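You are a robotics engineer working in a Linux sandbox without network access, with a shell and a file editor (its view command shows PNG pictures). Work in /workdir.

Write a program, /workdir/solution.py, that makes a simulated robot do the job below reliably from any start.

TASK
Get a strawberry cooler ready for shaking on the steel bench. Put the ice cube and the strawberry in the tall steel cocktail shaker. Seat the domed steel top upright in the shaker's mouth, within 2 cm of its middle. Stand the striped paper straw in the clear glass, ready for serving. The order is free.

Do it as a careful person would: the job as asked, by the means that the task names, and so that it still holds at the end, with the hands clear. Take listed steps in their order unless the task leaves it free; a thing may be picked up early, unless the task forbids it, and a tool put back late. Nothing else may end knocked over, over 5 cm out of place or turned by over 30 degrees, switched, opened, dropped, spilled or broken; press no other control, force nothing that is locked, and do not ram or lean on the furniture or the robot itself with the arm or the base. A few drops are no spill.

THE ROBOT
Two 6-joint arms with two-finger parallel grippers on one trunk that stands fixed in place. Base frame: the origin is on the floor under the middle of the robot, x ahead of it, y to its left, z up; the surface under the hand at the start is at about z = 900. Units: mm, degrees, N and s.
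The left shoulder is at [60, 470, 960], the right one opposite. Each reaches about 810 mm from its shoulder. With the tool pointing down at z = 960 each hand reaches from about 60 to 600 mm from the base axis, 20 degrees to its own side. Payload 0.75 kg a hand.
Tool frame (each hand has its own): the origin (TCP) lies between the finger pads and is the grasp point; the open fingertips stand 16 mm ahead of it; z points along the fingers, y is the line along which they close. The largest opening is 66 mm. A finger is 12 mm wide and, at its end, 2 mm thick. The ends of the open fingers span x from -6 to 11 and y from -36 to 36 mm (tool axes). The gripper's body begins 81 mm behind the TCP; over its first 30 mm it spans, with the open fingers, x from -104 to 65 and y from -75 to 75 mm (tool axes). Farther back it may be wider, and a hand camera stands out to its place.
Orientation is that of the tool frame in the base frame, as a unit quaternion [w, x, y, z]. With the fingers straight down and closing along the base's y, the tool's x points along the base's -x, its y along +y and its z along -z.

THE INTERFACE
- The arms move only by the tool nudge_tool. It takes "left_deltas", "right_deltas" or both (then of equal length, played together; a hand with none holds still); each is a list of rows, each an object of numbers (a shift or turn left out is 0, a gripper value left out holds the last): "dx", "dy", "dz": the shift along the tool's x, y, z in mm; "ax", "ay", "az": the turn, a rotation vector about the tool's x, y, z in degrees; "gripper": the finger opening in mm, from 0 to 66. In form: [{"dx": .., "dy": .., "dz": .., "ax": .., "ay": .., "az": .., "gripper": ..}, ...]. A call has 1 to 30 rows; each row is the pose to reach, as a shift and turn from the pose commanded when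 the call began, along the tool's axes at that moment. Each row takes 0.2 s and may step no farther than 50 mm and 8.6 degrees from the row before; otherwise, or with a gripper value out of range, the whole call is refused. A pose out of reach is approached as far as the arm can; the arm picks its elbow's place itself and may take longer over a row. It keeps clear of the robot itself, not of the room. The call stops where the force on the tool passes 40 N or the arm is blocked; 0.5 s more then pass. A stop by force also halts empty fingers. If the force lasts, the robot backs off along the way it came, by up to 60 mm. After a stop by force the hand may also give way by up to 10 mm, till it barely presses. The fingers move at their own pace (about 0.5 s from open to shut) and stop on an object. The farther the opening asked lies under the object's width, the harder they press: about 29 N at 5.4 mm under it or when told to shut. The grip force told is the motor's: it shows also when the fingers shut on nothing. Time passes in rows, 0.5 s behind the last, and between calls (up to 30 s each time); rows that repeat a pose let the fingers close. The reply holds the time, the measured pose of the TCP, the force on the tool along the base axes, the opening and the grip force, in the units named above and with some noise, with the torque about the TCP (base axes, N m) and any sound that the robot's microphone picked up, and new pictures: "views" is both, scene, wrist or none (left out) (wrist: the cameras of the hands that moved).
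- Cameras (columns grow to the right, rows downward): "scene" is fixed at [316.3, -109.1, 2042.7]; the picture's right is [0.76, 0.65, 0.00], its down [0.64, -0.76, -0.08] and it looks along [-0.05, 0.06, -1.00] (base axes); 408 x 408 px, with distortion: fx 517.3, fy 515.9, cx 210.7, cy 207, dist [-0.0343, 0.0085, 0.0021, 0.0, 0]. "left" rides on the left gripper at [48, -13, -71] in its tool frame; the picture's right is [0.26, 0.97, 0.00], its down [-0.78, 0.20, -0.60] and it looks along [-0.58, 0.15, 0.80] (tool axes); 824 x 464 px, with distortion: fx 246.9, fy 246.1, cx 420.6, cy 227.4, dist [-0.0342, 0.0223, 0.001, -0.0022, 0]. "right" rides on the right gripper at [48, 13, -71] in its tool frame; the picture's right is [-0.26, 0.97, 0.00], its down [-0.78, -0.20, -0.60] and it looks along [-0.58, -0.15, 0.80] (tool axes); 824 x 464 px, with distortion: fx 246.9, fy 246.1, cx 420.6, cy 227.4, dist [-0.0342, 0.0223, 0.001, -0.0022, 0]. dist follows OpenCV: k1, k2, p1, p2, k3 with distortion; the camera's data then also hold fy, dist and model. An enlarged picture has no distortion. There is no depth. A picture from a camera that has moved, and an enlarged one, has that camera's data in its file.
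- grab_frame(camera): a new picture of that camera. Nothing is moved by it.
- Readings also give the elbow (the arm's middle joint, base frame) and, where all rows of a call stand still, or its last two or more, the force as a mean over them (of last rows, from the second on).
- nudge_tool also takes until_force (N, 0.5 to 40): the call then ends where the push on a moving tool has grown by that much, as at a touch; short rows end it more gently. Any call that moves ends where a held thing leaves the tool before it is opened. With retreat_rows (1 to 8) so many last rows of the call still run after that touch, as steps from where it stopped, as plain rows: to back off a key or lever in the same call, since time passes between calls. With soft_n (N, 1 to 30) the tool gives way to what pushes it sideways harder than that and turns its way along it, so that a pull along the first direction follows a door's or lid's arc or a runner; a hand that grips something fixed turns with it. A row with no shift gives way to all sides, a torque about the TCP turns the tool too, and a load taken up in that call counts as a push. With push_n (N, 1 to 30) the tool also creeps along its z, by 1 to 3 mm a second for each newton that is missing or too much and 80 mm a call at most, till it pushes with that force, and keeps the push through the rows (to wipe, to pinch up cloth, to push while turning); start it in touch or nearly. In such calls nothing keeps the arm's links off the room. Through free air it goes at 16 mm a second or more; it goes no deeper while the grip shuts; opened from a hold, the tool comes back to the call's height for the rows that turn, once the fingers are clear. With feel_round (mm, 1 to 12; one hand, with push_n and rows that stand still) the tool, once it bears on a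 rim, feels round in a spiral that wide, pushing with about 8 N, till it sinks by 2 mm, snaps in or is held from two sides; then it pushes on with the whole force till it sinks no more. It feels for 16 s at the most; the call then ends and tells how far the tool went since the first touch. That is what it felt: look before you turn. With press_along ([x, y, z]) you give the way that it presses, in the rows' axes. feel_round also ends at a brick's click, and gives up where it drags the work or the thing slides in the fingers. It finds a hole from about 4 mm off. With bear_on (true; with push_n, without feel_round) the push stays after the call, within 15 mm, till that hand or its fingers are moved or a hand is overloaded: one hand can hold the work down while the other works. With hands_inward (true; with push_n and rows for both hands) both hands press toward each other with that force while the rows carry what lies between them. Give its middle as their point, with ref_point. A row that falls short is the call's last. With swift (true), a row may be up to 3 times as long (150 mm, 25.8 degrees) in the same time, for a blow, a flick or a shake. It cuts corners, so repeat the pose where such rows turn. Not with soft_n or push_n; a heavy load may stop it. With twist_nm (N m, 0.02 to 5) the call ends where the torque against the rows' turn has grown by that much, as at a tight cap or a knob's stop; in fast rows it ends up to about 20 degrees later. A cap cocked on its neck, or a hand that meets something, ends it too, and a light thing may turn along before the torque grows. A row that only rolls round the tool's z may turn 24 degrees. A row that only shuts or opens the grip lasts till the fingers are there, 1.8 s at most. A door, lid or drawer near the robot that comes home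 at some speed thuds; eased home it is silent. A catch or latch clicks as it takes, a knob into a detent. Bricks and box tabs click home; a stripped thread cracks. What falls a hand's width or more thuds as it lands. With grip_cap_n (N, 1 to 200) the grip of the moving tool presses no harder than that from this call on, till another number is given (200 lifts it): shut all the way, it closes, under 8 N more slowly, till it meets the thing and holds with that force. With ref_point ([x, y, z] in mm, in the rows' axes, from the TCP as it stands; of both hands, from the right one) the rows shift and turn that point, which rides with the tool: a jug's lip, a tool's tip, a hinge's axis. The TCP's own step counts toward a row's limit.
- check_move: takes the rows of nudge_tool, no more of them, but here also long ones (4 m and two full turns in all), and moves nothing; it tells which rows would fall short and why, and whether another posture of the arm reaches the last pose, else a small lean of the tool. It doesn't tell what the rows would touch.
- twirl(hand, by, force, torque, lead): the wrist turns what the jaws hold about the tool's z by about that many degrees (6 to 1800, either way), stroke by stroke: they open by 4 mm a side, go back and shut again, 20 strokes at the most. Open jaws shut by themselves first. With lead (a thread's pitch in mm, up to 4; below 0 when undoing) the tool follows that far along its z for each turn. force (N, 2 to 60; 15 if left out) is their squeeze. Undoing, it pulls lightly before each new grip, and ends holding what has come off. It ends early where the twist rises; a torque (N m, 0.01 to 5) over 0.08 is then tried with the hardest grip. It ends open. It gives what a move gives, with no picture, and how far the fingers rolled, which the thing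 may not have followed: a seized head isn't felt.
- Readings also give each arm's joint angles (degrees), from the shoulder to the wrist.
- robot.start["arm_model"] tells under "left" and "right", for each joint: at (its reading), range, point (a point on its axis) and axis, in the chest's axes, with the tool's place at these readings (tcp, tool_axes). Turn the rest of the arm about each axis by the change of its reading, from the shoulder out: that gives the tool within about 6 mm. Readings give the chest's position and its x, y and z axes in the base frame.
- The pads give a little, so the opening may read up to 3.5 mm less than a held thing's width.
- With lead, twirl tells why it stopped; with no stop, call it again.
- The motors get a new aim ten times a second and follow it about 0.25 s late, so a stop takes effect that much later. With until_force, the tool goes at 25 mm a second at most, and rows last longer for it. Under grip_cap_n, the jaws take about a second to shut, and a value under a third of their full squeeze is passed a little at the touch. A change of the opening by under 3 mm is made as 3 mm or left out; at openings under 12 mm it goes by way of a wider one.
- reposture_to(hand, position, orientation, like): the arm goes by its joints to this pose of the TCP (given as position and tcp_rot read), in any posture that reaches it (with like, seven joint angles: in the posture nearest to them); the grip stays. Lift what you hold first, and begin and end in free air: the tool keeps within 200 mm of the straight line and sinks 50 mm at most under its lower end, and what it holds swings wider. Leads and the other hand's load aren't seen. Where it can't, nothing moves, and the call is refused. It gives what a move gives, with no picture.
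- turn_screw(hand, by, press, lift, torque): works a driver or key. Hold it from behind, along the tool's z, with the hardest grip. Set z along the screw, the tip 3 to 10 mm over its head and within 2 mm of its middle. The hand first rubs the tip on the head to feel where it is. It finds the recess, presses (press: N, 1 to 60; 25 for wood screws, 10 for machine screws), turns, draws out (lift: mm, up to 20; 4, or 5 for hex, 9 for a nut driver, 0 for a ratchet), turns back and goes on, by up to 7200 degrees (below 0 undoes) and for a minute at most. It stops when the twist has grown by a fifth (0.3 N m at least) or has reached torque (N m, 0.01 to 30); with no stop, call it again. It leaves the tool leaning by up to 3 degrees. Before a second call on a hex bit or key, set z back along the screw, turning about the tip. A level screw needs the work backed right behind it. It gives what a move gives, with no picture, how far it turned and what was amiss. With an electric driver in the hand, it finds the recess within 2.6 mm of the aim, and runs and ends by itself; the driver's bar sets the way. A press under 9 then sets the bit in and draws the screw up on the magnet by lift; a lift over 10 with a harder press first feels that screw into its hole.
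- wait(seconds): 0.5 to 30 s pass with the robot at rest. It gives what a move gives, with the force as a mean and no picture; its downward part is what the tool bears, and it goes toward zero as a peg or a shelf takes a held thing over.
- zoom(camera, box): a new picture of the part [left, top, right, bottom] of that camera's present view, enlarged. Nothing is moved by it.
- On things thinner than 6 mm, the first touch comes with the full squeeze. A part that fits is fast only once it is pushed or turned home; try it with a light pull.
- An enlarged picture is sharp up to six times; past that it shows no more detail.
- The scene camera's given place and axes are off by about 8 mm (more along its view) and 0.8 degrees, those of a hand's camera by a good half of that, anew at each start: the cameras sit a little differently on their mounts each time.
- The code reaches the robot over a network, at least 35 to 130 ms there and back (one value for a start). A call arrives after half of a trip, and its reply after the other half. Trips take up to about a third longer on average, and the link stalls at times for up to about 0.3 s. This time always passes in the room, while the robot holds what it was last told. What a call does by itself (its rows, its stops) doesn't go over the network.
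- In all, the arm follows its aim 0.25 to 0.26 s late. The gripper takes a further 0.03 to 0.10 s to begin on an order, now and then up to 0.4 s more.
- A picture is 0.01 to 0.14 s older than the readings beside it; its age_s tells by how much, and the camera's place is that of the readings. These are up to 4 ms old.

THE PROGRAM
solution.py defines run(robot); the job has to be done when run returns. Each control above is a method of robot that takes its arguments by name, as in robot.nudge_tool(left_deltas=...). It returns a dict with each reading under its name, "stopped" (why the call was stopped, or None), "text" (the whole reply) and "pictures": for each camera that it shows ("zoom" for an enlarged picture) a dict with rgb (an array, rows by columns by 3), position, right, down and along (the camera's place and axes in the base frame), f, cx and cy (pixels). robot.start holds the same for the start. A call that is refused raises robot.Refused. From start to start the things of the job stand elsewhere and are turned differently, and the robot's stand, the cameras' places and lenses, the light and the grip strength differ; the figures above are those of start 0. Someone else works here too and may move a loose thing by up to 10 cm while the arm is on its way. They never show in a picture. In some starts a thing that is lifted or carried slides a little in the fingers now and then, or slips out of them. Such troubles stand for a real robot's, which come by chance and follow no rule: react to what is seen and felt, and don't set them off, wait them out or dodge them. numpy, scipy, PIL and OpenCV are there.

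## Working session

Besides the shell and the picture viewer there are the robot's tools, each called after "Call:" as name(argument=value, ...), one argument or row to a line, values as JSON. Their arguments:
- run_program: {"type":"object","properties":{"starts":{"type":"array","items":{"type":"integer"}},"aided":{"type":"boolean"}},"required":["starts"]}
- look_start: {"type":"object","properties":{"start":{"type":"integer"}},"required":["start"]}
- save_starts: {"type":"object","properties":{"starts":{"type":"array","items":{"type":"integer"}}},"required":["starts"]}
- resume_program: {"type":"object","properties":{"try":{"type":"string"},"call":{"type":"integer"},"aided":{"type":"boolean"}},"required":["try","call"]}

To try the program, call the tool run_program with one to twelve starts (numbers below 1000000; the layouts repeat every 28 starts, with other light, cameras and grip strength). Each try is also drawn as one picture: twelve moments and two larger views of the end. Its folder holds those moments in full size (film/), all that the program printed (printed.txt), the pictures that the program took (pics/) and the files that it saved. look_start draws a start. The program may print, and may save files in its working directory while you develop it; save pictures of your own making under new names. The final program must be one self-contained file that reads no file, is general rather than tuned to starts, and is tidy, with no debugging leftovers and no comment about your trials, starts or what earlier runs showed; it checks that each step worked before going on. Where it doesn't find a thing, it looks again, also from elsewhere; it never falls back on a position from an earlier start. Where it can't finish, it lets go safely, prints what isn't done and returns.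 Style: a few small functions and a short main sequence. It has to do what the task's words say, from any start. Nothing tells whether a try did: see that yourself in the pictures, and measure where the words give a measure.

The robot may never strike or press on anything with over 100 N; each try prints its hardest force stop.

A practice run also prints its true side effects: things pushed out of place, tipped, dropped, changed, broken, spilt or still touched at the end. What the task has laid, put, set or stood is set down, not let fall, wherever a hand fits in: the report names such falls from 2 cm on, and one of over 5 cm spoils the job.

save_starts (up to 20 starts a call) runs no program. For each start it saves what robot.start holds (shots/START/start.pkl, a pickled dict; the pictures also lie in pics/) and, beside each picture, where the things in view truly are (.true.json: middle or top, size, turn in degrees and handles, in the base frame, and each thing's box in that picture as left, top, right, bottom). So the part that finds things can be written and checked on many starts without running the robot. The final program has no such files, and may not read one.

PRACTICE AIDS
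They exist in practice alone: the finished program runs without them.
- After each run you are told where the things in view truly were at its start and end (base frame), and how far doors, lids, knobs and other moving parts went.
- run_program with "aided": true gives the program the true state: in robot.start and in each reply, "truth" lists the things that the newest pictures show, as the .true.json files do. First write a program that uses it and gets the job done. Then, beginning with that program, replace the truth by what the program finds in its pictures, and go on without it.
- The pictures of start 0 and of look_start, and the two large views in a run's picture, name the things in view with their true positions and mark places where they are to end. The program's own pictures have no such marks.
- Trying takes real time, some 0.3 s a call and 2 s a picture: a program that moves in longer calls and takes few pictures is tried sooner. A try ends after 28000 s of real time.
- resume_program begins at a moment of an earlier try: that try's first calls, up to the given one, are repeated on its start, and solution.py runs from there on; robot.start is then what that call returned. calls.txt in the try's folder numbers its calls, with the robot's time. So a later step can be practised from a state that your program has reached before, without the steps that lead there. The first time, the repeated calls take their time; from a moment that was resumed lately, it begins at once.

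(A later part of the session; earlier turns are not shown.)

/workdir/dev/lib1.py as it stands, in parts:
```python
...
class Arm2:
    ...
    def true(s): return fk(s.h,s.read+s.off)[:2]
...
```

```bash
cd /workdir && cat dev/fitpose.py dev/regress.py dev/fing.py dev/prof.py dev/mont.py dev/logm.py
```

```text
import sys,glob; sys.path.insert(0,'dev')
from lib0 import *
from scipy.optimize import minimize
from scipy.ndimage import map_coordinates
def field(rgb,blur,g0=0.02):
    I=np.log(rgb.astype(np.float32)+25)
    I=cv2.GaussianBlur(I,(0,0),0.8)
    gx=cv2.Sobel(I,cv2.CV_32F,1,0)/8; gy=cv2.Sobel(I,cv2.CV_32F,0,1)/8
    a=(gx*gx).mean(2);b=(gy*gy).mean(2);c=(gx*gy).mean(2)
    den=np.sqrt((a+b)*(a+b+(4*g0)**2))+g0**2
    E=np.dstack([(a-b)/den,2*c/den])
    return cv2.GaussianBlur(E,(0,0),blur)
def ring(c,r,z,n=40):
    a=np.linspace(0,2*np.pi,n,endpoint=False)
    return np.c_[c[0]+r*np.cos(a),c[1]+r*np.sin(a),np.full(n,z)],np.c_[-np.sin(a),np.cos(a),0*a]
def sides(c,prof,eye,step=6):
    P=[];T=[]; d=eye[:2]-c[:2]; D=np.hypot(*d); ph=np.arctan2(d[1],d[0])
    for (z0,r0),(z1,r1) in zip(prof[:-1],prof[1:]):
        k=(r1-r0)/(z1-z0); n=max(1,int(np.hypot(z1-z0,r1-r0)/step))
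        for t in (np.arange(n)+.5)/n:
            z=900+z0+t*(z1-z0); r=r0+t*(r1-r0); cs=(r+k*(eye[2]-z))/D
            if abs(cs)<1:
                for s in(-1,1):
                    a=ph+s*np.arccos(cs); P.append([c[0]+r*np.cos(a),c[1]+r*np.sin(a),z]); T.append([k*np.cos(a),k*np.sin(a),1])
    return np.array(P).reshape(-1,3),np.array(T).reshape(-1,3)
def hull(cloud,eye,n=24):
    m=cloud.mean(0); w=m-eye; D=np.linalg.norm(w); w/=D; u=np.cross(w,[.3,.9,.1]); u/=np.linalg.norm(u); v=np.cross(w,u)
    q=cloud-eye; xy=np.c_[q@u,q@v]/(q@w)[:,None]*D
    H=cv2.convexHull(xy.astype(np.float32))[:,0]; H=np.vstack([H,H[:1]]); s=np.r_[0,np.cumsum(np.linalg.norm(np.diff(H,axis=0),axis=1))]
    at=lambda t:np.c_[np.interp(t,s,H[:,0],period=s[-1]),np.interp(t,s,H[:,1],period=s[-1])]
    t=np.arange(n)*s[-1]/n; a=at(t); d=at(t+.5)-at(t-.5)
    return m+a[:,:1]*u+a[:,1:]*v, d[:,:1]*u+d[:,1:]*v
BERRY=[(0,8),(3,12.5),(8,15.3),(13,15.3),(20,12.3),(27,7.5),(32,2.5)]
SHAKER=[(0,30),(142,42)]
TOP=[(0,39),(12,39),(12.1,43),(18,43),(35,37),(55,23),(60,22),(61,23),(88,23),(93,19)]
def cube(c,yaw):
    sph=np.random.default_rng(0).normal(size=(200,3)); sph/=np.linalg.norm(sph,axis=1)[:,None]
    return (sph*3+np.sign(sph)*9)@rz(np.radians(yaw)).T+c
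def model(T,eye):
    M={}
    s=T['paper straw'];y=np.radians(s['yaw']+90);d=np.array([np.cos(y),np.sin(y),0]);c=np.array(s['centre'])
    ks=np.sort(np.r_[-88+24*np.arange(8),-78+24*np.arange(8)]); A=c+ks[:,None]*d
    v=eye-A; v-=(v@d)[:,None]*d; v/=np.linalg.norm(v,axis=1)[:,None]; n=np.cross(d,v)
    B=c+np.arange(-95,96,12)[:,None]*d; nb=n[0]
    M['straw']=(np.vstack([A+4*v,A+3.46*v+2*n,A+3.46*v-2*n,B+4*nb,B-4*nb]),np.vstack([n,n,n,np.tile(d,(2*len(B),1))]))
    c=np.array(T['hulled strawberry']['centre']); M['berry']=hull(np.vstack([ring(c,r,900+z)[0] for z,r in BERRY]),eye,40)
    M['ice']=hull(cube(T['ice cube']['centre'],T['ice cube']['yaw']),eye,30)
    c=np.array(T['cocktail shaker']['centre']); M['rim']=ring(c,41.5,1042,60); M['wall']=sides(c,SHAKER,eye)
    if 'water glass' in T: M['glass']=ring(T['water glass']['centre'],36.7,998,40)
    c=np.array(T['shaker top']['centre']); M['top']=sides(c,TOP,eye); M['topring']=ring(c,43,915)
    return M
def moved(c,x):
    d=dict(c); Q=Rot.from_rotvec(np.radians(x[:3])).as_matrix()
    for k in('right','down','along'): d[k]=Q@c[k]
    d['position']=c['position']+x[3:]; return d
def score(c,E,P,Tn,mask=None):
    uv=project(c,P); t=project(c,P+.2*Tn)-uv; t/=np.linalg.norm(t,axis=1)[:,None]+1e-9
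    e=[map_coordinates(E[...,k],uv.T[::-1],order=1) for k in(0,1)]
    s=-(e[0]*(t[:,0]**2-t[:,1]**2)+e[1]*2*t[:,0]*t[:,1])
    return s
def fmask(L,h):
    ims=np.array([r['pictures'][h]['rgb'].mean(2) for t,r in L if t=='view' and h in r['pictures']])
    m=(np.percentile(ims,90,axis=0)<85).astype(np.uint8); m[:140]=0
    return cv2.dilate(m,np.ones((7,7)))>0
def fit(c,T,mask,x0=None):
    M=model(T,c['position']); keys=['straw','berry','ice','rim','wall','glass']
    P=np.vstack([M[k][0] for k in keys if k in M]); Tn=np.vstack([M[k][1] for k in keys if k in M])
    ok=((P-c['position'])@c['along'])/np.linalg.norm(P-c['position'],axis=1)>.4; P,Tn=P[ok],Tn[ok]
    F={b:field(c['rgb'],b)*~mask[...,None] for b in(3,1.5,.7)}
    if x0 is None:
        ax=np.array([c['right'],c['down'],c['along']])
        G=[np.r_[np.array([a,b,g])@ax,0,0,0] for a in np.arange(-7,7.1,1) for b in np.arange(-7,7.1,1) for g in(-4,-2,0,2,4)]
        sc=[score(moved(c,x),F[3],P,Tn).sum() for x in G]; starts=[G[i] for i in np.argsort(sc)[::-1][:3]]
    else: starts=[x0]
    piv=np.array(T['paper straw']['centre'])*.5+np.array(T['cocktail shaker']['centre'])*.5; lever=c['position']-piv
    def X(y,x):  # rotation about camera + orbit about the objects + range
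        orb=np.cross(np.radians(y[3:]),lever); 
        return x+np.r_[y[:3]*.3+y[3:]-(y[3:]@lever)*lever/(lever@lever),orb+lever*np.radians(y[3:]@lever)/np.linalg.norm(lever)]
    best=None
    for x in starts:
        for b in(3,1.5,.7):
            r=minimize(lambda y:-score(moved(c,X(y,x)),F[b],P,Tn).sum(),np.zeros(6),method='Nelder-Mead',options=dict(initial_simplex=np.vstack([np.zeros(6),np.eye(6)*b*.5]),xatol=.02,fatol=.01))
            x=X(r.x,x)
        if best is None or r.fun<best[0]: best=(r.fun,x)
    return best[1],-best[0]
def draw(c,T,k=1):
    im=cv2.resize(c['rgb'][...,::-1],None,fx=k,fy=k,interpolation=cv2.INTER_CUBIC)
    for P,_ in model(T,c['position']).values():
        for p in P:
            if (p-c['position'])@c['along']>20:
                u=((project(c,p)[0]+.5)*k-.5)*16
                if np.abs(u).max()<1e5: cv2.circle(im,tuple(u.astype(int).tolist()),12,(0,255,0),-1,cv2.LINE_AA,4)
    return im
if __name__=='__main__':
  for s in sys.argv[1:]:
    L=pickle.load(open(f'runs/005_start{s}/log.pkl','rb')); out=[]; T={}
    for h in['right','left']:
        mask=fmask(L,h); T={t['name']:t for t in L[0][1]['truth'] if 'centre' in t}
        for i,(tag,r) in enumerate(L):
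            if 'truth' in r: T.update({t['name']:t for t in r['truth'] if 'centre' in t})
            if tag!='view' or h not in r['pictures']: continue
            c=r['pictures'][h]; x,sc=fit(c,T,mask); p,R=pose(r,h)
            out.append(dict(h=h,i=i,x=x,sc=sc,p=p,R=R,cam={k:v for k,v in c.items() if k!='rgb'},cmd=r['cmd'],T=dict(T)))
            print(s,h,i,round(sc),'tool rot',(R.T@x[:3]).round(1),'shift',(R.T@x[3:]).round(1),ik(h,p,R).round()[[0,1,3,4,5,6]],flush=True)
            if i%5==0: cv2.imwrite(f'dev/fit_{s}_{i}.png',draw(moved(c,x),T))
    pickle.dump(out,open(f'dev/poses{s}.pkl','wb'))
import sys; sys.path.insert(0,'dev')
from fitpose import *
from scipy.optimize import least_squares
def pts(v):
    T=v['T']; s=T['paper straw'];y=np.radians(s['yaw']+90);d=np.array([np.cos(y),np.sin(y),0])
    P=[s['centre']+d*80,s['centre']-d*80,T['hulled strawberry']['centre'],T['ice cube']['centre'],np.r_[T['cocktail shaker']['centre'][:2],1042]]
    if 'water glass' in T: P.append(np.r_[T['water glass']['centre'][:2],998])
    P=np.array(P,float); c=moved(v['cam'],v['x']); uv=project(c,P)
    ok=(uv[:,0]>0)&(uv[:,0]<824)&(uv[:,1]>0)&((uv[:,1]<180)|((np.abs(uv[:,0]-420)<90)&(uv[:,1]<400)))&((P-c['position'])@c['along']>30)
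    return P[ok],uv[ok]
def grav(h,q):
    p,R,el,wr=fk(h,q); sh=np.array([60,470*SIDE[h],960]); a=np.radians(q[0])*-SIDE[h]; u=np.array([np.cos(a),np.sin(a),0]); n=np.array([-u[1],u[0],0])
    hc=wr+R[:,2]*80; g=np.array([0,0,-1.])
    tq=lambda o,ax,ms:sum(m*np.cross(c-o,g)@ax for m,c in ms)/1000
    fo=(wr-el)/300; pit=np.cross(fo,R[:,2]); pit/=np.linalg.norm(pit)
    return np.array([0,tq(sh,n,[(.8,(sh+el)/2),(.9,(el+wr)/2),(.9,hc)]),tq(el,n,[(.9,(el+wr)/2),(.9,hc)]),tq(wr,fo*-SIDE[h],[(.9,hc)]),tq(wr,pit,[(.9,hc)]),0])
def predict(v,dq,mount,extra=np.zeros(6)):
    h=v['h']; q=v['q']; p,R,_,_=fk(h,q+dq); c=v['cam']; Q=R@Rot.from_rotvec(np.radians(mount[:3])).as_matrix()@v['R'].T
    d=dict(c); d['position']=p+R@(v['R'].T@(c['position']-v['p'])+mount[3:])
    for k in('right','down','along'): d[k]=Q@c[k]
    return moved(d,extra)
G=[]
for s in[0,2,4,9,13,15]:
    A=pickle.load(open(f'dev/poses{s}.pkl','rb'))
    for h in['right','left']:
        V=[v for v in A if v['h']==h and v['sc']>85]; 
        for v in V:
            v['q']=np.delete(ik(h,v['p'],v['R']),2); v['P'],v['uv']=pts(v); v['g']=grav(h,v['q']); v['lag']=np.delete(ik(h,*v['cmd']),2)-v['q']
        G.append((s,h,V))
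def res(V,f):
    return np.concatenate([(project(f(v),v['P'])-v['uv']).ravel() for v in V])
if __name__=='__main__':
  for s,h,V in G:
    out=[]
    for mode in range(4):
        def f(x,v):
            dq=x[:6].copy()
            if mode==1: dq+=x[12:18]*v['g']/[1,.8,.4,.05,.05,1]
            if mode==2: dq+=x[12:18]*np.sin(np.radians(v['q']))+x[18:24]*np.cos(np.radians(v['q']))
            if mode==3: dq+=x[12:18]*v['lag']
            return predict(v,dq,x[6:12])
        sig=np.r_[np.ones(6)*2,np.ones(3)*.5,np.ones(3)*4,np.ones(12)*2]
        r=least_squares(lambda x:np.r_[res(V,lambda v:f(x,v)),x/sig],np.zeros(24),loss='soft_l1')
        e=res(V,lambda v:f(r.x,v)); out.append(f'{np.sqrt(np.mean(e**2)):.2f}/{np.median(np.abs(e)):.2f}')
        if mode==0: x0=r.x
        if mode==1: x1=r.x
    print(s,h,len(V),out,x0[:6].round(1),x0[6:9].round(1),x0[9:12].round(1),x1[13:17].round(1))
import sys; sys.path.insert(0,'dev')
from fitpose import *
CAL=pickle.load(open('dev/cal.pkl','rb'))
C={}
for (s,h),x in CAL.items():
    L=pickle.load(open(f'runs/005_start{s}/log.pkl','rb')); V=[r for t,r in L if t=='view' and h in r['pictures']]
    cams=[]
    for r in V:
        c=r['pictures'][h]; p,R=pose(r,h); cams.append(np.r_[R.T@(c['position']-p),R.T@c['right'],R.T@c['down'],R.T@c['along']])
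    m=np.mean(cams,0); c=dict(V[0]['pictures'][h]); c.update(position=m[:3],right=m[3:6],down=m[6:9],along=m[9:])
    c['rgb']=np.mean([r['pictures'][h]['rgb'] for r in V],0).astype(np.uint8)
    F={b:np.mean([field(r['pictures'][h]['rgb'],b) for r in V[:5]],0) for b in(3,1.5,.7)}
    C[s,h]=(c,F,x)
def lines(a,w=33):
    # a: outer edge (x0,y0,x1,y1), inner edge (x0,y0,x1,y1), inner +x edge
    P=[];T=[]
    for sg in(-1,1):
        for A,B,n in(([a[0],a[1],16],[a[2],a[3],-25],20),([a[4],a[5],16],[a[6],a[7],-45],30),([a[0],a[8],16],[a[4],a[5],16],5)):
            A=np.array([A[0],sg*(w+A[1]),A[2]]);B=np.array([B[0],sg*(w+B[1]),B[2]])
            t=(np.arange(n)+.5)/n; P.append(A+t[:,None]*(B-A)); T.append(np.tile((B-A)/np.linalg.norm(B-A),(n,1)))
    return np.vstack(P),np.vstack(T)
def nm(f,x,step):
    return minimize(f,x,method='Nelder-Mead',options=dict(initial_simplex=np.vstack([x,x+np.diag(np.ones(len(x))*step)]),xatol=.02,fatol=.005,maxfev=1500))
a=np.array([11,2,18,17.5,-1,0,-26,6.5,0.]); M={}
for k,(c,F,x) in C.items():
    P,T=lines(a); Gd=[np.array([0,0,0,i,j,l])+np.r_[0,0,0,x[9:]] for i in np.arange(-6,7,2) for j in np.arange(-6,7,2) for l in np.arange(-6,7,2)]
    M[k]=max(Gd,key=lambda g:score(moved(c,g),F[3],P,T).sum())
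for b in(3,1.5,1.5,.7,.7,.7):
    P,T=lines(a)
    for k,(c,F,x) in C.items():
        r=nm(lambda y:-score(moved(c,y),F[b],P,T).sum()+((y[:3]/.5)**2).sum()*.5,M[k],np.r_[.2,.2,.2,1,1,1]*b*.5); M[k]=r.x
        if b==.7: C[k][0]['sc']=-r.fun
    def f(y):
        P,T=lines(np.r_[11,y]); return -sum(score(moved(c,M[k]),F[b],P,T).sum() for k,(c,F,x) in C.items())+(((y-np.array([2,18,17.5,-1,0,-26,6.5,0.]))/2)**2).sum()
    r=nm(f,a[1:],b*.5); a=np.r_[11,r.x]; print(b,a.round(2),round(r.fun))
ims=[]
for k,(c,F,x) in C.items():
    print(k,round(c['sc']),M[k][:3].round(1),M[k][3:].round(1),'regr',x[9:].round(1),'diff',(M[k][3:]-x[9:]).round(1))
    im=cv2.resize((255*(c['rgb'][...,::-1]/255)**.6).astype(np.uint8),None,fx=2,fy=2)
    for u in project(moved(c,M[k]),lines(a)[0]): cv2.circle(im,tuple((((u+.5)*2-.5)*16).astype(int).tolist()),16,(0,255,0),-1,cv2.LINE_AA,4)
    ims.append(im[250:800,440:1240])
cv2.imwrite('dev/a.png',np.vstack([np.hstack(ims[0:2]),np.hstack(ims[2:4])]))
import sys; sys.path.insert(0,'dev')
from regress import *
CAL={}
for s,h,V in G:
    if len(V)<4: continue
    sig=np.r_[np.ones(6)*2,np.ones(3)*.5,np.ones(3)*5]
    r=least_squares(lambda x:np.r_[res(V,lambda v:predict(v,x[:6],x[6:12])),x/sig],np.zeros(12),loss='soft_l1'); CAL[s,h]=r.x
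pickle.dump(CAL,open('dev/cal.pkl','wb'))
def truecam(s,h,r,c):
    p,R=pose(r,h); x=CAL[s,h]
    return predict(dict(h=h,q=np.delete(ik(h,p,R),2),cam=c,p=p,R=R),x[:6],x[6:])
def side(c,ctr,rr,zz,k):
    d=np.r_[ctr[:2]-c['position'][:2],0]; d/=np.linalg.norm(d); U=np.array([d[1],-d[0],0])
    us=np.arange(-rr,rr,1/k); zs=np.arange(zz,-12,-1/k)
    Gd=np.r_[ctr[:2],900]+us[None,:,None]*U+zs[:,None,None]*np.array([0,0,1])
    uv=project(c,Gd.reshape(-1,3)).reshape(len(zs),len(us),2).astype(np.float32)
    im=cv2.remap(c['rgb'][...,::-1],uv[...,0],uv[...,1],cv2.INTER_CUBIC); ov=im.copy()
    for u in range(-rr//10*10+10,rr,10): x=int((u+rr)*k); cv2.line(ov,(x,0),(x,9999),(0,255,255)); cv2.putText(im,str(u),(x,12),0,.4,(0,0,255))
    for z in range(0,zz,10): y=int((zz-z)*k); cv2.line(ov,(0,y),(9999,y),(0,255,255)); cv2.putText(im,str(z),(0,y),0,.4,(0,0,255))
    print('eye height',c['position'][2]-900,'dist',np.linalg.norm(ctr[:2]-c['position'][:2]))
    return cv2.addWeighted(im,.8,ov,.2,0)
if __name__=='__main__':
    L=pickle.load(open('runs/004_start0/log.pkl','rb')); T={t['name']:np.array(t['centre']) for t in L[0][1]['truth'] if 'centre' in t}
    rb=[r for t,r in L if t=='b'][0]; D=dict(L)
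    a=side(truecam(0,'right',rb,D['side shaker top']['pictures']['zoom']),T['shaker top'],55,103,6)
    L=pickle.load(open('runs/003_start0/log.pkl','rb')); r=dict(L)['d']; c=truecam(0,'right',r,r['pictures']['right'])
    b=side(c,T['cocktail shaker'],55,152,4); e=side(c,T['hulled strawberry'],25,45,10)
    cv2.imwrite('dev/a.png',np.hstack([cv2.copyMakeBorder(i,0,700-i.shape[0],0,0,0) for i in(a,b,e)]))
import sys,cv2,numpy as np
# usage: mont.py out cols scale files...
out,cols,scale=sys.argv[1],int(sys.argv[2]),float(sys.argv[3])
ims=[]
for f in sys.argv[4:]:
    im=cv2.imread(f); im=cv2.resize(im,None,fx=scale,fy=scale,interpolation=cv2.INTER_AREA if scale<1 else cv2.INTER_CUBIC)
    cv2.putText(im,'/'.join(f.split('/')[-3::2])[:-4],(3,14),0,0.45,(0,255,255),1); ims.append(im)
H=max(i.shape[0] for i in ims);W=max(i.shape[1] for i in ims)
ims=[cv2.copyMakeBorder(i,0,H-i.shape[0],0,W-i.shape[1],0) for i in ims]
while len(ims)%cols: ims.append(np.zeros_like(ims[0]))
cv2.imwrite(out,np.vstack([np.hstack(ims[i:i+cols]) for i in range(0,len(ims),cols)]))
import sys,pickle,cv2,numpy as np
L=pickle.load(open(sys.argv[1]+'/log.pkl','rb')); ims=[]; k=float(sys.argv[3]); cols=int(sys.argv[2]); want=sys.argv[4:]
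for i,(t,r) in enumerate(L):
    for c,p in r.get('pictures',{}).items():
        if c!='scene' and any(t.startswith(w) for w in want):
            im=cv2.resize(p['rgb'][...,::-1],(int(824*k),int(464*k)),interpolation=cv2.INTER_AREA); cv2.putText(im,f'{i} {t} {c}',(3,14),0,.5,(0,255,255)); ims.append(im)
while len(ims)%cols: ims.append(ims[0]*0)
cv2.imwrite('dev/a.png',np.vstack([np.hstack(ims[i:i+cols]) for i in range(0,len(ims),cols)]))
```

```bash
cd /workdir && ls -la runs/006_start0 shots/0 shots/0/pics pics start0/pics; cat shots/0/pics/*scene.true.json | head -60; cat dev/ov1.py dev/table.py; python3 dev/table.py | head -50
```

```text
pics:
total 8
drwxr-xr-x 2 agent agent 4096 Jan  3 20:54 .
drwxr-xr-x 7 agent agent 4096 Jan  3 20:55 ..

runs/006_start0:
total 1064
drwxr-xr-x  2 agent agent    4096 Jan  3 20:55 .
drwxr-xr-x 11 agent agent    4096 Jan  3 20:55 ..
-rw-r--r--  1 agent agent    1453 Jan  1  1970 calls.txt
-rw-r--r--  1 agent agent 1057815 Jan  1  1970 film.png
-rw-r--r--  1 agent agent    3180 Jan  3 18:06 printed.txt
-rw-r--r--  1 agent agent    8534 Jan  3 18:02 solution.py

shots/0:
total 2748
drwxr-xr-x  3 agent agent    4096 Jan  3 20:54 .
drwxr-xr-x 42 agent agent    4096 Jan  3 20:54 ..
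drwxr-xr-x  2 agent agent    4096 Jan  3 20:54 pics
-rw-r--r--  1 agent agent 2798402 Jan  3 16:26 start.pkl

shots/0/pics:
total 1240
drwxr-xr-x 2 agent agent   4096 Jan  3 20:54 .
drwxr-xr-x 3 agent agent   4096 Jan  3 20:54 ..
-rw-r--r-- 1 agent agent    272 Jan  1  1970 000_left.json
-rw-r--r-- 1 agent agent 457259 Jan  1  1970 000_left.png
-rw-r--r-- 1 agent agent   2392 Jan  1  1970 000_left.true.json
-rw-r--r-- 1 agent agent    276 Jan  1  1970 000_right.json
-rw-r--r-- 1 agent agent 500469 Jan  1  1970 000_right.png
-rw-r--r-- 1 agent agent   2446 Jan  1  1970 000_right.true.json
-rw-r--r-- 1 agent agent    271 Jan  1  1970 000_scene.json
-rw-r--r-- 1 agent agent 274191 Jan  1  1970 000_scene.png
-rw-r--r-- 1 agent agent   2445 Jan  1  1970 000_scene.true.json

start0/pics:
total 1220
drwxr-xr-x 2 agent agent   4096 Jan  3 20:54 .
drwxr-xr-x 3 agent agent   4096 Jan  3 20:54 ..
-rw-r--r-- 1 agent agent    272 Jan  1  1970 000_left.json
-rw-r--r-- 1 agent agent 451291 Jan  1  1970 000_left.png
-rw-r--r-- 1 agent agent    276 Jan  1  1970 000_right.json
-rw-r--r-- 1 agent agent 494558 Jan  1  1970 000_right.png
-rw-r--r-- 1 agent agent    271 Jan  1  1970 000_scene.json
-rw-r--r-- 1 agent agent 278208 Jan  1  1970 000_scene.png
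{"time_s": 0.0, "things": [{"name": "ice cube", "centre": [451.0, -231.0, 912.0], "size": [24.0, 24.0, 24.0], "yaw": -171.0, "tilt": 0, "foot_top_z": [900.0, 924.0], "box": [214, 318, 228, 333]}, {"name": "cocktail shaker", "centre": [448.0, -79.0, 971.0], "size": [84.0, 82.0, 142.0], "yaw": 126.0, "tilt": 0, "foot_top_z": [900.0, 1042.0], "box": [250, 252, 295, 296]}, {"name": "hulled strawberry", "centre": [287.0, -161.0, 916.0], "size": [31.0, 31.0, 32.0], "yaw": 33.0, "tilt": 0, "foot_top_z": [900.0, 932.0], "box": [176, 245, 191, 260]}, {"name": "shaker top", "centre": [321.0, -303.0, 946.0], "size": [86.0, 84.0, 93.0], "yaw": 89.0, "tilt": 0, "foot_top_z": [900.0, 993.0], "handles": [[321.0, -303.0, 977.0]], "box": [133, 293, 173, 334]}, {"name": "paper straw", "centre": [332.0, 4.0, 904.0], "size": [8.0, 8.0, 200.0], "yaw": -93.0, "tilt": 90, "foot_top_z": [900.0, 908.0], "box": [213, 176, 282, 240]}, {"name": "water glass", "top": [439.0, 130.0, 912.0], "size": [42.0, 42.0], "yaw": 150.0}, {"name": "probe thermometer", "centre": [467.0, 393.0, 909.0], "size": [34.0, 220.0, 18.0], "yaw": -93.0, "tilt": 0, "foot_top_z": [900.0, 918.0], "box": [362, 76, 424, 132]}, {"name": "mini oven temperature dial", "centre": [566.0, -555.0, 1093.0], "handles": [[567.0, -555.0, 1093.0]], "moves": "turns", "axis": [1.0, -0.05, 0.0], "pivot": [576.0, -556.0, 1093.0], "now": 0.0, "shut_open": [0.0, 270.0]}, {"name": "mini oven timer dial", "centre": [566.0, -555.0, 994.0], "handles": [[567.0, -555.0, 994.0]], "moves": "turns", "axis": [1.0, -0.05, 0.0], "pivot": [576.0, -556.0, 994.0], "now": 0.0, "shut_open": [0.0, 270.0]}, {"name": "mini oven door", "centre": [591.0, -336.0, 1044.0], "handles": [[548.0, -330.0, 1138.0]], "moves": "turns", "axis": [-0.05, -1.0, 0.0], "pivot": [589.0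, -375.0, 922.0], "now": -0.0, "shut_open": [0.0, 88.0], "box": [227, 344, 324, 420]}, {"name": "microwave door", "centre": [576.0, 303.0, 1051.0], "handles": [[515.0, 146.0, 1051.0]], "moves": "turns", "axis": [0.0, 0.0, -1.0], "pivot": [571.0, 491.0, 1045.0], "now": 0.0, "shut_open": [0.0, 100.0], "box": [357, 158, 424, 239]}, {"name": "soup bowl", "centre": [433.0, 795.0, 926.0], "size": [190.0, 190.0, 53.0], "yaw": -92.0, "tilt": 0, "foot_top_z": [900.0, 953.0]}, {"name": "water glass", "centre": [439.0, 130.0, 949.0], "size": [76.0, 76.0, 98.0], "yaw": 150.0, "tilt": 0, "foot_top_z": [900.0, 998.0], "box": [307, 172, 350, 210]}]}import sys; sys.path.insert(0,'dev')
from lib0 import *
L=pickle.load(open(sys.argv[1]+'/log.pkl','rb'))
T={t['name']:t for t in L[0][1]['truth'] if 'centre' in t}
ims=[]
def circ(c,r,z):
    a=np.linspace(0,2*np.pi,60); return np.c_[c[0]+r*np.cos(a),c[1]+r*np.sin(a),np.full(60,z)]
for tag,r in L:
    if 'right' not in r['pictures'] or tag in('d2','e'): continue
    c=r['pictures']['right']; im=c['rgb'][...,::-1].copy()
    def dr(P,col=(0,255,0)):
        P=np.array(P,float)
        if ((P-c['position'])@c['along']).min()<10: return
        cv2.polylines(im,[(project(c,P)*16).astype(np.int32)],False,col,1,cv2.LINE_AA,4)
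    dr(circ(T['cocktail shaker']['centre'],42,1042)); dr(circ(T['cocktail shaker']['centre'],29,900))
    dr(circ(T['shaker top']['centre'],43,900));dr(circ(T['shaker top']['centre'],22,993))
    dr(circ(T['hulled strawberry']['centre'],15,912));dr(circ(T['ice cube']['centre'],12,912));dr(circ(T['water glass']['centre'],38,998))
    s=T['paper straw'];y=np.radians(s['yaw']+90);d=np.array([np.cos(y),np.sin(y),0])
    dr([s['centre']+d*k for k in np.linspace(-100,100,11)])
    p,R=pose(r,'right'); w=r['right_grip_width']/2
    for sg in(-1,1): dr([p+R@np.array(q) for q in([-6,sg*w,16],[11,sg*w,16],[11,sg*w,0],[-6,sg*w,0],[-6,sg*w,16])],(0,0,255))
    ims.append(im)
cv2.imwrite('dev/a.png',np.vstack([np.hstack(ims[i:i+2]) for i in range(0,6,2)]))
import json,pickle,sys,numpy as np
names=['ice cube','cocktail shaker','hulled strawberry','shaker top','paper straw','water glass']
for s in range(40):
    try: t=json.load(open(f'shots/{s}/pics/000_scene.true.json'))['things']
    except Exception as e: continue
    d=pickle.load(open(f'shots/{s}/start.pkl','rb'))
    print('==',s,'cam',d['pictures']['scene']['position'],d['pictures']['scene']['f'],d['pictures']['scene']['rgb'].shape,d['left_position'],d['right_position'])
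    for n in names:
        for x in t:
            if x['name']==n and 'centre' in x: print('   ',n,x['centre'],x['size'],x['yaw'],x['tilt'],x.get('box'),x.get('handles',''))
    print('    other',[(x['name'],x.get('centre')) for x in t if x['name'] not in names])
== 0 cam [ 316.3 -109.1 2042.7] 517.3 (408, 408, 3) [299.9, 469.7, 1157.0] [300.2, -469.9, 1157.3]
    ice cube [451.0, -231.0, 912.0] [24.0, 24.0, 24.0] -171.0 0 [214, 318, 228, 333] 
    cocktail shaker [448.0, -79.0, 971.0] [84.0, 82.0, 142.0] 126.0 0 [250, 252, 295, 296] 
    hulled strawberry [287.0, -161.0, 916.0] [31.0, 31.0, 32.0] 33.0 0 [176, 245, 191, 260] 
    shaker top [321.0, -303.0, 946.0] [86.0, 84.0, 93.0] 89.0 0 [133, 293, 173, 334] [[321.0, -303.0, 977.0]]
    paper straw [332.0, 4.0, 904.0] [8.0, 8.0, 200.0] -93.0 90 [213, 176, 282, 240] 
    water glass [439.0, 130.0, 949.0] [76.0, 76.0, 98.0] 150.0 0 [307, 172, 350, 210] 
    other [('probe thermometer', [467.0, 393.0, 909.0]), ('mini oven temperature dial', [566.0, -555.0, 1093.0]), ('mini oven timer dial', [566.0, -555.0, 994.0]), ('mini oven door', [591.0, -336.0, 1044.0]), ('microwave door', [576.0, 303.0, 1051.0]), ('soup bowl', [433.0, 795.0, 926.0])]
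== 1 cam [ 601.7  -53.6 2026.4] 506.0 (408, 408, 3) [300.0, 470.4, 1157.3] [296.8, -295.3, 1229.9]
    ice cube [345.0, -280.0, 912.0] [24.0, 24.0, 24.0] -95.0 0 [124, 234, 138, 247] 
    cocktail shaker [435.0, -88.0, 971.0] [84.0, 82.0, 142.0] -103.0 0 [186, 262, 227, 308] 
    hulled strawberry [305.0, -108.0, 916.0] [31.0, 31.0, 32.0] 111.0 0 [201, 230, 215, 244] 
    shaker top [447.0, -336.0, 946.0] [86.0, 84.0, 93.0] -135.0 0 [77, 261, 116, 300] [[447.0, -336.0, 977.0]]
    paper straw [319.0, -4.0, 904.0] [8.0, 8.0, 200.0] -93.0 90 [242, 210, 261, 293] 
    other [('probe thermometer', [452.0, 385.0, 909.0]), ('microwave door', [561.0, 296.0, 1051.0]), ('mini oven door', [579.0, -343.0, 1044.0]), ('mini oven temperature dial', [554.0, -562.0, 1093.0]), ('soup bowl', [417.0, 788.0, 926.0]), ('mini oven timer dial', [554.0, -562.0, 994.0]), ('microwave time dial', [524.0, 53.0, 1057.0])]
== 2 cam [ 582.1    8.6 1991.5] 450.9 (408, 408, 3) [300.0, 469.7, 1157.7] [300.3, -470.2, 1157.6]
    ice cube [285.0, -88.0, 912.0] [24.0, 24.0, 24.0] 61.0 0 [220, 222, 232, 235] 
    cocktail shaker [433.0, -48.0, 971.0] [84.0, 82.0, 142.0] -111.0 0 [196, 260, 236, 302] 
    hulled strawberry [294.0, 3.0, 916.0] [31.0, 31.0, 32.0] -148.0 0 [252, 241, 264, 253] 
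    shaker top [332.0, -215.0, 946.0] [86.0, 84.0, 93.0] -50.0 0 [155, 206, 189, 241] [[332.0, -215.0, 977.0]]
    paper straw [300.0, 43.0, 904.0] [8.0, 8.0, 200.0] -87.0 90 [256, 220, 286, 295] 
    water glass [409.0, 125.0, 949.0] [76.0, 76.0, 98.0] -78.0 0 [273, 289, 309, 324] 
    other [('probe thermometer', [392.0, 444.0, 909.0]), ('microwave door', [510.0, 366.0, 1051.0]), ('mini oven temperature dial', [591.0, -488.0, 1093.0]), ('mini oven timer dial', [591.0, -488.0, 994.0]), ('mini oven door', [594.0, -268.0, 1044.0]), ('microwave time dial', [498.0, 120.0, 1057.0]), ('soup bowl', [315.0, 840.0, 926.0])]
== 3 cam [ 181.2  -92.8 2041.7] 541.3 (408, 408, 3) [300.2, 470.6, 1157.6] [300.4, -470.0, 1157.6]
    ice cube [313.0, -134.0, 912.0] [24.0, 24.0, 24.0] 75.0 0 [246, 229, 260, 244] 
    cocktail shaker [428.0, -79.0, 971.0] [84.0, 82.0, 142.0] -20.0 0 [232, 141, 277, 191] 
    hulled strawberry [325.0, -76.0, 916.0] [31.0, 31.0, 32.0] -155.0 0 [222, 213, 237, 227] 
    shaker top [378.0, -226.0, 946.0] [86.0, 84.0, 93.0] 39.0 0 [284, 205, 326, 246] [[378.0, -226.0, 977.0]]
    paper straw [333.0, 35.0, 904.0] [8.0, 8.0, 200.0] -88.0 90 [164, 154, 203, 240] 
    water glass [436.0, 111.0, 949.0] [76.0, 76.0, 98.0] -107.0 0 [148, 109, 186, 153] 
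    other [('probe thermometer', [435.0, 433.0, 909.0]), ('microwave door', [551.0, 353.0, 1051.0]), ('mini oven temperature dial', [612.0, -503.0, 1093.0]), ('mini oven timer dial', [612.0, -503.0, 994.0]), ('mini oven door', [619.0, -283.0, 1044.0]), ('soup bowl', [367.0, 831.0, 926.0]), ('microwave time dial', [533.0, 107.0, 1057.0])]
== 4 cam [ 309.9 -181.8 2028.9] 541.3 (408, 408, 3) [300.0, 470.1, 1157.6] [300.2, -470.4, 1157.5]
    ice cube [348.0, -112.0, 912.0] [24.0, 24.0, 24.0] 109.0 0 [217, 260, 232, 274] 
    cocktail shaker [483.0, -66.0, 971.0] [84.0, 82.0, 142.0] 77.0 0 [273, 210, 320, 256] 
    hulled strawberry [397.0, -72.0, 916.0] [31.0, 31.0, 32.0] -136.0 0 [239, 239, 254, 254] 
    shaker top [416.0, -236.0, 946.0] [86.0, 84.0, 93.0] 81.0 0 [241, 305, 283, 348] [[416.0, -236.0, 977.0]]
    paper straw [348.0, 45.0, 904.0] [8.0, 8.0, 200.0] -85.0 90 [173, 185, 266, 201] 
    water glass [425.0, 178.0, 949.0] [76.0, 76.0, 98.0] -56.0 0 [236, 99, 274, 145] 
    other [('probe thermometer', [430.0, 448.0, 909.0]), ('microwave door', [550.0, 373.0, 1051.0]), ('mini oven temperature dial', [652.0, -479.0, 1093.0]), ('mini oven timer dial', [652.0, -479.0, 994.0]), ('mini oven door', [649.0, -258.0, 1044.0]), ('microwave time dial', [544.0, 127.0, 1057.0]), ('soup bowl', [344.0, 842.0, 926.0])]
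== 5 cam [ 384.3  141.3 2032. ] 541.3 (408, 408, 3) [299.9, 470.0, 1157.1] [300.5, -470.0, 1156.8]
    ice cube [264.0, -289.0, 912.0] [24.0, 24.0, 24.0] 61.0 0 [125, 167, 138, 180] 
    cocktail shaker [437.0, -84.0, 971.0] [84.0, 82.0, 142.0] -86.0 0 [87, 265, 137, 312] 
    hulled strawberry [304.0, -79.0, 916.0] [31.0, 31.0, 32.0] 142.0 0 [167, 252, 181, 266] 
    shaker top [316.0, -198.0, 946.0] [86.0, 84.0, 93.0] 6.0 0 [116, 199, 157, 239] [[316.0, -198.0, 977.0]]
    paper straw [321.0, 10.0, 904.0] [8.0, 8.0, 200.0] -92.0 90 [153, 269, 233, 329] 
    water glass [385.0, 127.0, 949.0] [76.0, 76.0, 98.0] 51.0 0 [183, 342, 224, 386] 
    other [('probe thermometer', [447.0, 401.0, 909.0]), ('mini oven temperature dial', [567.0, -544.0, 1093.0]), ('microwave door', [558.0, 314.0, 1051.0]), ('mini oven timer dial', [567.0, -544.0, 994.0]), ('mini oven door', [588.0, -324.0, 1044.0]), ('soup bowl', [404.0, 803.0, 926.0])]
== 6 cam [ 621.2   90.5 1999. ] 316.3 (408, 408, 3) [300.4, 469.7, 1157.0] [300.0, -469.8, 1157.5]
    ice cube [393.0, -133.0, 912.0] [24.0, 24.0, 24.0] -23.0 0 [157, 237, 166, 246] 
    cocktail shaker [474.0, -89.0, 971.0] [84.0, 82.0, 142.0] 174.0 0 [148, 247, 177, 276] Traceback (most recent call last):
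  File "/workdir/dev/table.py", line 10, in <module>
    if x['name']==n and 'centre' in x: print('   ',n,x['centre'],x['size'],x['yaw'],x['tilt'],x.get('box'),x.get('handles',''))
                                       ~~~~~^^^^^^^^^^^^^^^^^^^^^^^^^^^^^^^^^^^^^^^^^^^^^^^^^^^^^^^^^^^^^^^^^^^^^^^^^^^^^^^^^^^
BrokenPipeError: [Errno 32] Broken pipe
```

View /workdir/runs/006_start0/film.png

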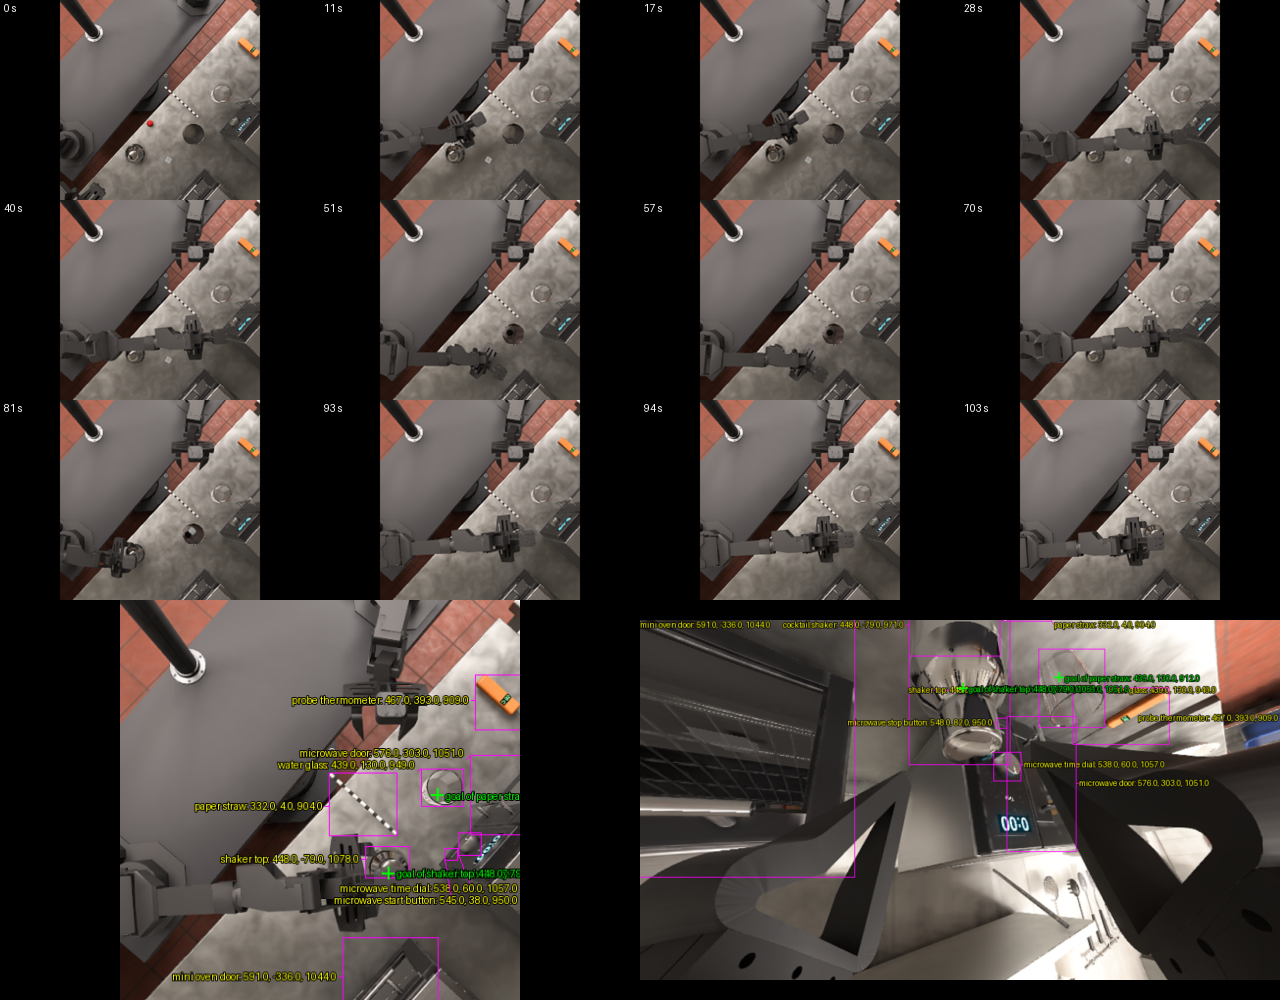

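```bash
cd /workdir && rm -f dev/fit_*.png dev/sheet?.png dev/b.png && cat runs/006_start0/printed.txt | cut -c1-200 | head -50; python3 - <<'E'
import json,numpy as np
for s in range(28):
    T={}
    for c in('scene','left','right'):
        for t in json.load(open(f'shots/{s}/pics/000_{c}.true.json'))['things']:
            if 'centre' in t: T[t['name']]=t
            elif t['name']=='water glass': T.setdefault('water glass',dict(centre=t['top']))
    f=lambda n:'%4d %4d'%tuple(T[n]['centre'][:2]) if n in T else '   ?    ?'
    g=lambda n:'%4d %4d'%tuple(T[n]['handles'][0][:2]) if n in T else '   ?    ?'
    print('%2d'%s,'ice',f('ice cube'),'| ber',f('hulled strawberry'),'| shk',f('cocktail shaker'),'| top',f('shaker top'),'| str',f('paper straw'),'%3d'%(T['paper straw']['yaw']+90),'| gl',f('water glass'),'| mw',g('microwave door'),'| dial',f('microwave time dial'),'| ov',g('mini oven door'))
E
```

```text
obs [ 300.  250. 1160.] [-3.3  0.   0.7] w 66.0 0.1 [-6.9, 8.1, -10.6]
obs [ 270.  110. 1090.] [3.2 1.2 0.4] w 66.0 0.1 [2.4, -1.0, 8.2]
over [ 288. -159. 1120.] [-1.7  0.   1.2] w 50.0 0.0 [-6.3, -8.4, -5.8]
pre [ 283. -171.  969.] [ 1.9 -1.4 -0.1] [-2.1 -1.  -1.2] [ 0.9  0.8 -0.4] [1.5 0.5 0.2] w 50.0 0.1 [3.4, 5.3, -5.0]
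at [ 288. -159.  920.] [ 1.7 -0.9 -0.8] [-0.  -0.8 -0.9] [-1.   0.2 -0.7] [-0.4 -0.6 -1. ] w 50.0 0.1 [0.0, -0.1, -8.1]
grip 0 w 28.1 4.6 None []
lift [ 288. -159.  960.] [-1.5 -2.  -2.3] w 28.1 4.4 [-0.1, -0.7, -10.2]
up [ 288. -159. 1100.] [-2.9  2.6  2.3] w 28.1 4.6 [-7.8, -12.1, -11.3]
above [ 450.  -77. 1086.] [ 2.1  0.2 -0.3] [ 0.  -0.8  2.6] [-0.8  0.7 -4.3] [ 0.2 -0.6 -2.3] w 28.1 4.1 [-18.0, -17.6, -14.8]
in [ 450.  -77. 1026.] [-1.8  0.4  7.7] [ 0.7  0.3 -3.2] [-0.8 -0.4  3. ] w 28.1 5.0 [16.7, 16.9, 3.5]
grip 35.1 w 35.0 0.1 None ['heard: thud']
out [ 450.  -77. 1096.] [ 0.2  1.9 -3.2] w 35.0 0.1 [-21.1, -20.3, -14.6]
over [ 452. -231. 1120.] [-1.5  0.5 -0.1] w 50.2 0.1 [14.7, 11.3, 7.4]
pre [ 436. -233.  969.] [-0.6  0.4  1.3] [ 0.4 -1.1 -0.4] [ 0.1  1.  -0.1] [ 0.3  1.4 -3.2] w 50.2 0.1 [13.2, 10.6, 2.0]
at [ 452. -231.  922.] [-0.7 -2.2 -2.7] [-0.1 -0.7  0.2] [ 0.2  0.5 -1.3] [ 0.2  0.1 -0.6] w 50.2 0.1 [5.3, 1.5, -7.4]
grip 0 w 23.5 8.2 None []
lift [ 452. -231.  962.] [-0.9  0.1 -1.5] w 23.5 8.6 [-0.9, 0.3, -10.0]
up [ 452. -231. 1100.] [-1.1  0.4  0.7] w 23.5 8.7 [-16.5, -8.6, -11.6]
above [ 450.  -77. 1086.] [-1.   1.3 -0.3] [ 0.4 -0.4  0.2] w 23.5 8.0 [-4.8, -5.8, -2.3]
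in [ 450.  -77. 1026.] [-0.   1.1  3.9] [-0.8 -2.2 -3.2] [0.9 1.  0.2] w 23.5 8.5 [-18.2, -18.6, -10.4]
grip 30.5 w 30.4 0.1 None []
out [ 450.  -77. 1096.] [-1.7  1.5  1.1] w 30.4 0.0 [-19.5, -20.2, -15.6]
over [ 322. -303. 1120.] [-0.9 -0.4 -4.5] w 66.0 0.0 [8.7, 7.3, 8.4]
pre [ 293. -322. 1029.] [0.7 0.4 1.7] [ 0.  -0.1 -0.9] [ 0.  -0.1 -0.9] [ 0.  -0.1 -0.9] w 66.0 0.1 [9.2, 5.9, 5.2]
at [ 322. -303.  980.] [-1.   0.9  3.4] [ 0.7 -1.8 -0.7] [-0.1 -0.7 -0.9] [-0.1  0.9  0.3] w 66.0 0.0 [-5.4, -0.6, -4.7]
grip 0 w 45.1 28.6 None []
lift [ 322. -303. 1010.] [ 0.5 -1.4 -6.8] w 45.1 28.9 [2.2, 1.3, -11.7]
up [ 322. -303. 1150.] [-3.3 -0.8  2.8] w 45.1 29.0 [-6.4, -5.4, -12.0]
above [ 449.  -78. 1147.] [-1.   2.8 -1.8] w 45.1 28.7 [-15.5, -17.0, -15.8]
near [ 449.  -78. 1130.] [ 0.6 -0.4  0.2] [-0.2 -0.1 -0. ] w 45.1 29.4 [18.7, 18.6, 10.1]
in [ 449.  -78. 1114.] [-0.6  0.2  6.7] w 45.1 29.2 [15.0, 16.7, 10.9]
in [ 449.  -78. 1105.] [0.4 0.9 8. ] w 45.1 29.4 [9.5, 11.5, 22.3]
grip 66 w 66.0 0.0 None []
out [ 420. -107. 1180.] [  1.1  -0.5 -13.5] w 66.0 0.1 [-1.5, 0.3, -9.6]
[{'name': 'cocktail shaker', 'centre': [448.0, -79.0, 971.0], 'size': [84.0, 82.0, 142.0], 'yaw': 126.0, 'tilt': 0, 'foot_top_z': [900.0, 1042.0]}, {'name': 'shaker top', 'centre': [448.0, -79.0, 1078
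 0 ice  451 -231 | ber  287 -161 | shk  448  -79 | top  321 -303 | str  332    4  -3 | gl  439  130 | mw  515  146 | dial    ?    ? | ov  548 -330
 1 ice  345 -280 | ber  305 -108 | shk  435  -88 | top  447 -336 | str  319   -4  -3 | gl  422   91 | mw  501  139 | dial  524   53 | ov  535 -337
 2 ice  285  -88 | ber  294    3 | shk  433  -48 | top  332 -215 | str  300   43   3 | gl  409  125 | mw  466  203 | dial  498  120 | ov  550 -266
 3 ice  313 -134 | ber  325  -76 | shk  428  -79 | top  378 -226 | str  333   35   2 | gl  436  111 | mw  504  191 | dial  533  107 | ov  575 -281
 4 ice  348 -112 | ber  397  -72 | shk  483  -66 | top  416 -236 | str  348   45   5 | gl  425  178 | mw  511  209 | dial  544  127 | ov  605 -258
 5 ice  264 -289 | ber  304  -79 | shk  437  -84 | top  316 -198 | str  321   10  -2 | gl  385  127 | mw  501  156 | dial    ?    ? | ov  544 -319
 6 ice  393 -133 | ber  335 -110 | shk  474  -89 | top  463 -260 | str  326   27   5 | gl  422  185 | mw  488  193 | dial  522  111 | ov  586 -274
 7 ice  457 -216 | ber  493 -142 | shk  619 -139 | top  606 -266 | str  508    1  -3 | gl  549   98 | mw    ?    ? | dial    ?    ? | ov    ?    ?
 8 ice  434 -204 | ber  423 -135 | shk  518 -133 | top  465 -365 | str  414   17  -5 | gl  477   95 | mw  601  154 | dial    ?    ? | ov  620 -323
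 9 ice  308 -213 | ber  408 -205 | shk  489 -112 | top  398 -318 | str  368    2  -6 | gl  502  143 | mw  558  134 | dial    ?    ? | ov  567 -343
10 ice  327 -143 | ber  287  -62 | shk  433 -130 | top  331 -285 | str  312   51   1 | gl  358  193 | mw  483  206 | dial  512  123 | ov  552 -266
11 ice  404   15 | ber  453 -103 | shk  505    1 | top  405 -211 | str  349   60   6 | gl  371  129 | mw  507  229 | dial  542  148 | ov  616 -235
12 ice  289 -159 | ber  286  -58 | shk  361  -56 | top  335 -336 | str  289   21   1 | gl  366  150 | mw  462  175 | dial  490   91 | ov  526 -298
13 ice  333  -18 | ber  341 -164 | shk  509  -82 | top  474 -223 | str  377   55  -1 | gl  442  156 | mw  554  204 | dial    ?    ? | ov  605 -271
14 ice  389 -231 | ber  311  -54 | shk  418  -54 | top  476 -331 | str  334   53   1 | gl  388  115 | mw  507  206 | dial  535  122 | ov  570 -267
15 ice  474 -166 | ber  412  -75 | shk  500  -78 | top  380 -217 | str  383   17  -3 | gl  444  127 | mw  565  160 | dial    ?    ? | ov  601 -315
16 ice  281 -225 | ber  295 -100 | shk  372 -196 | top  304 -329 | str  329  -50  -6 | gl  418   39 | mw  518   82 | dial  536   -4 | ov  527 -394
17 ice  450 -252 | ber  426  -20 | shk  508   -4 | top  523 -254 | str  357   51   5 | gl  437  164 | mw  519  216 | dial  552  134 | ov  616 -250
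18 ice  363 -318 | ber  469  -82 | shk  542 -103 | top  470 -216 | str  412    1  -6 | gl  555  134 | mw  602  133 | dial    ?    ? | ov  608 -344
19 ice  368 -211 | ber  433 -165 | shk  519 -182 | top  485 -344 | str  418  -29  -7 | gl  516  119 | mw    ?    ? | dial    ?    ? | ov  609 -377
20 ice  343 -250 | ber  349 -153 | shk  467  -44 | top  472 -253 | str  366   49   0 | gl  496  175 | mw  541  200 | dial    ?    ? | ov  599 -273
21 ice  421 -250 | ber  274 -202 | shk  408 -109 | top  370 -385 | str  317    2  -1 | gl  380  110 | mw  496  148 | dial    ?    ? | ov  542 -327
22 ice  503 -298 | ber  443 -169 | shk  602 -129 | top  609 -360 | str  489   16  -3 | gl  540  161 | mw    ?    ? | dial    ?    ? | ov    ?    ?
23 ice  472 -241 | ber  500   99 | shk  581   -8 | top  538 -152 | str  475   56   0 | gl  617  178 | mw  651  206 | dial    ?    ? | ov    ?    ?
24 ice  311  -44 | ber  317 -149 | shk  492  -26 | top  503 -169 | str  343   43   4 | gl  351  163 | mw  508  206 | dial  541  123 | ov  596 -263
25 ice  291  -40 | ber  327  -93 | shk  408  -63 | top  477 -210 | str  315   78   6 | gl  359  201 | mw  474  247 | dial  509  165 | ov  580 -218
26 ice  460  -53 | ber  442 -104 | shk  542 -109 | top  475 -297 | str  405  -10  -6 | gl  494   72 | mw  595  122 | dial    ?    ? | ov  603 -355
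27 ice  380 -279 | ber  294  -63 | shk  404  -56 | top  464 -291 | str  322   17   1 | gl  396  147 | mw  495  170 | dial    ?    ? | ov  560 -302
```

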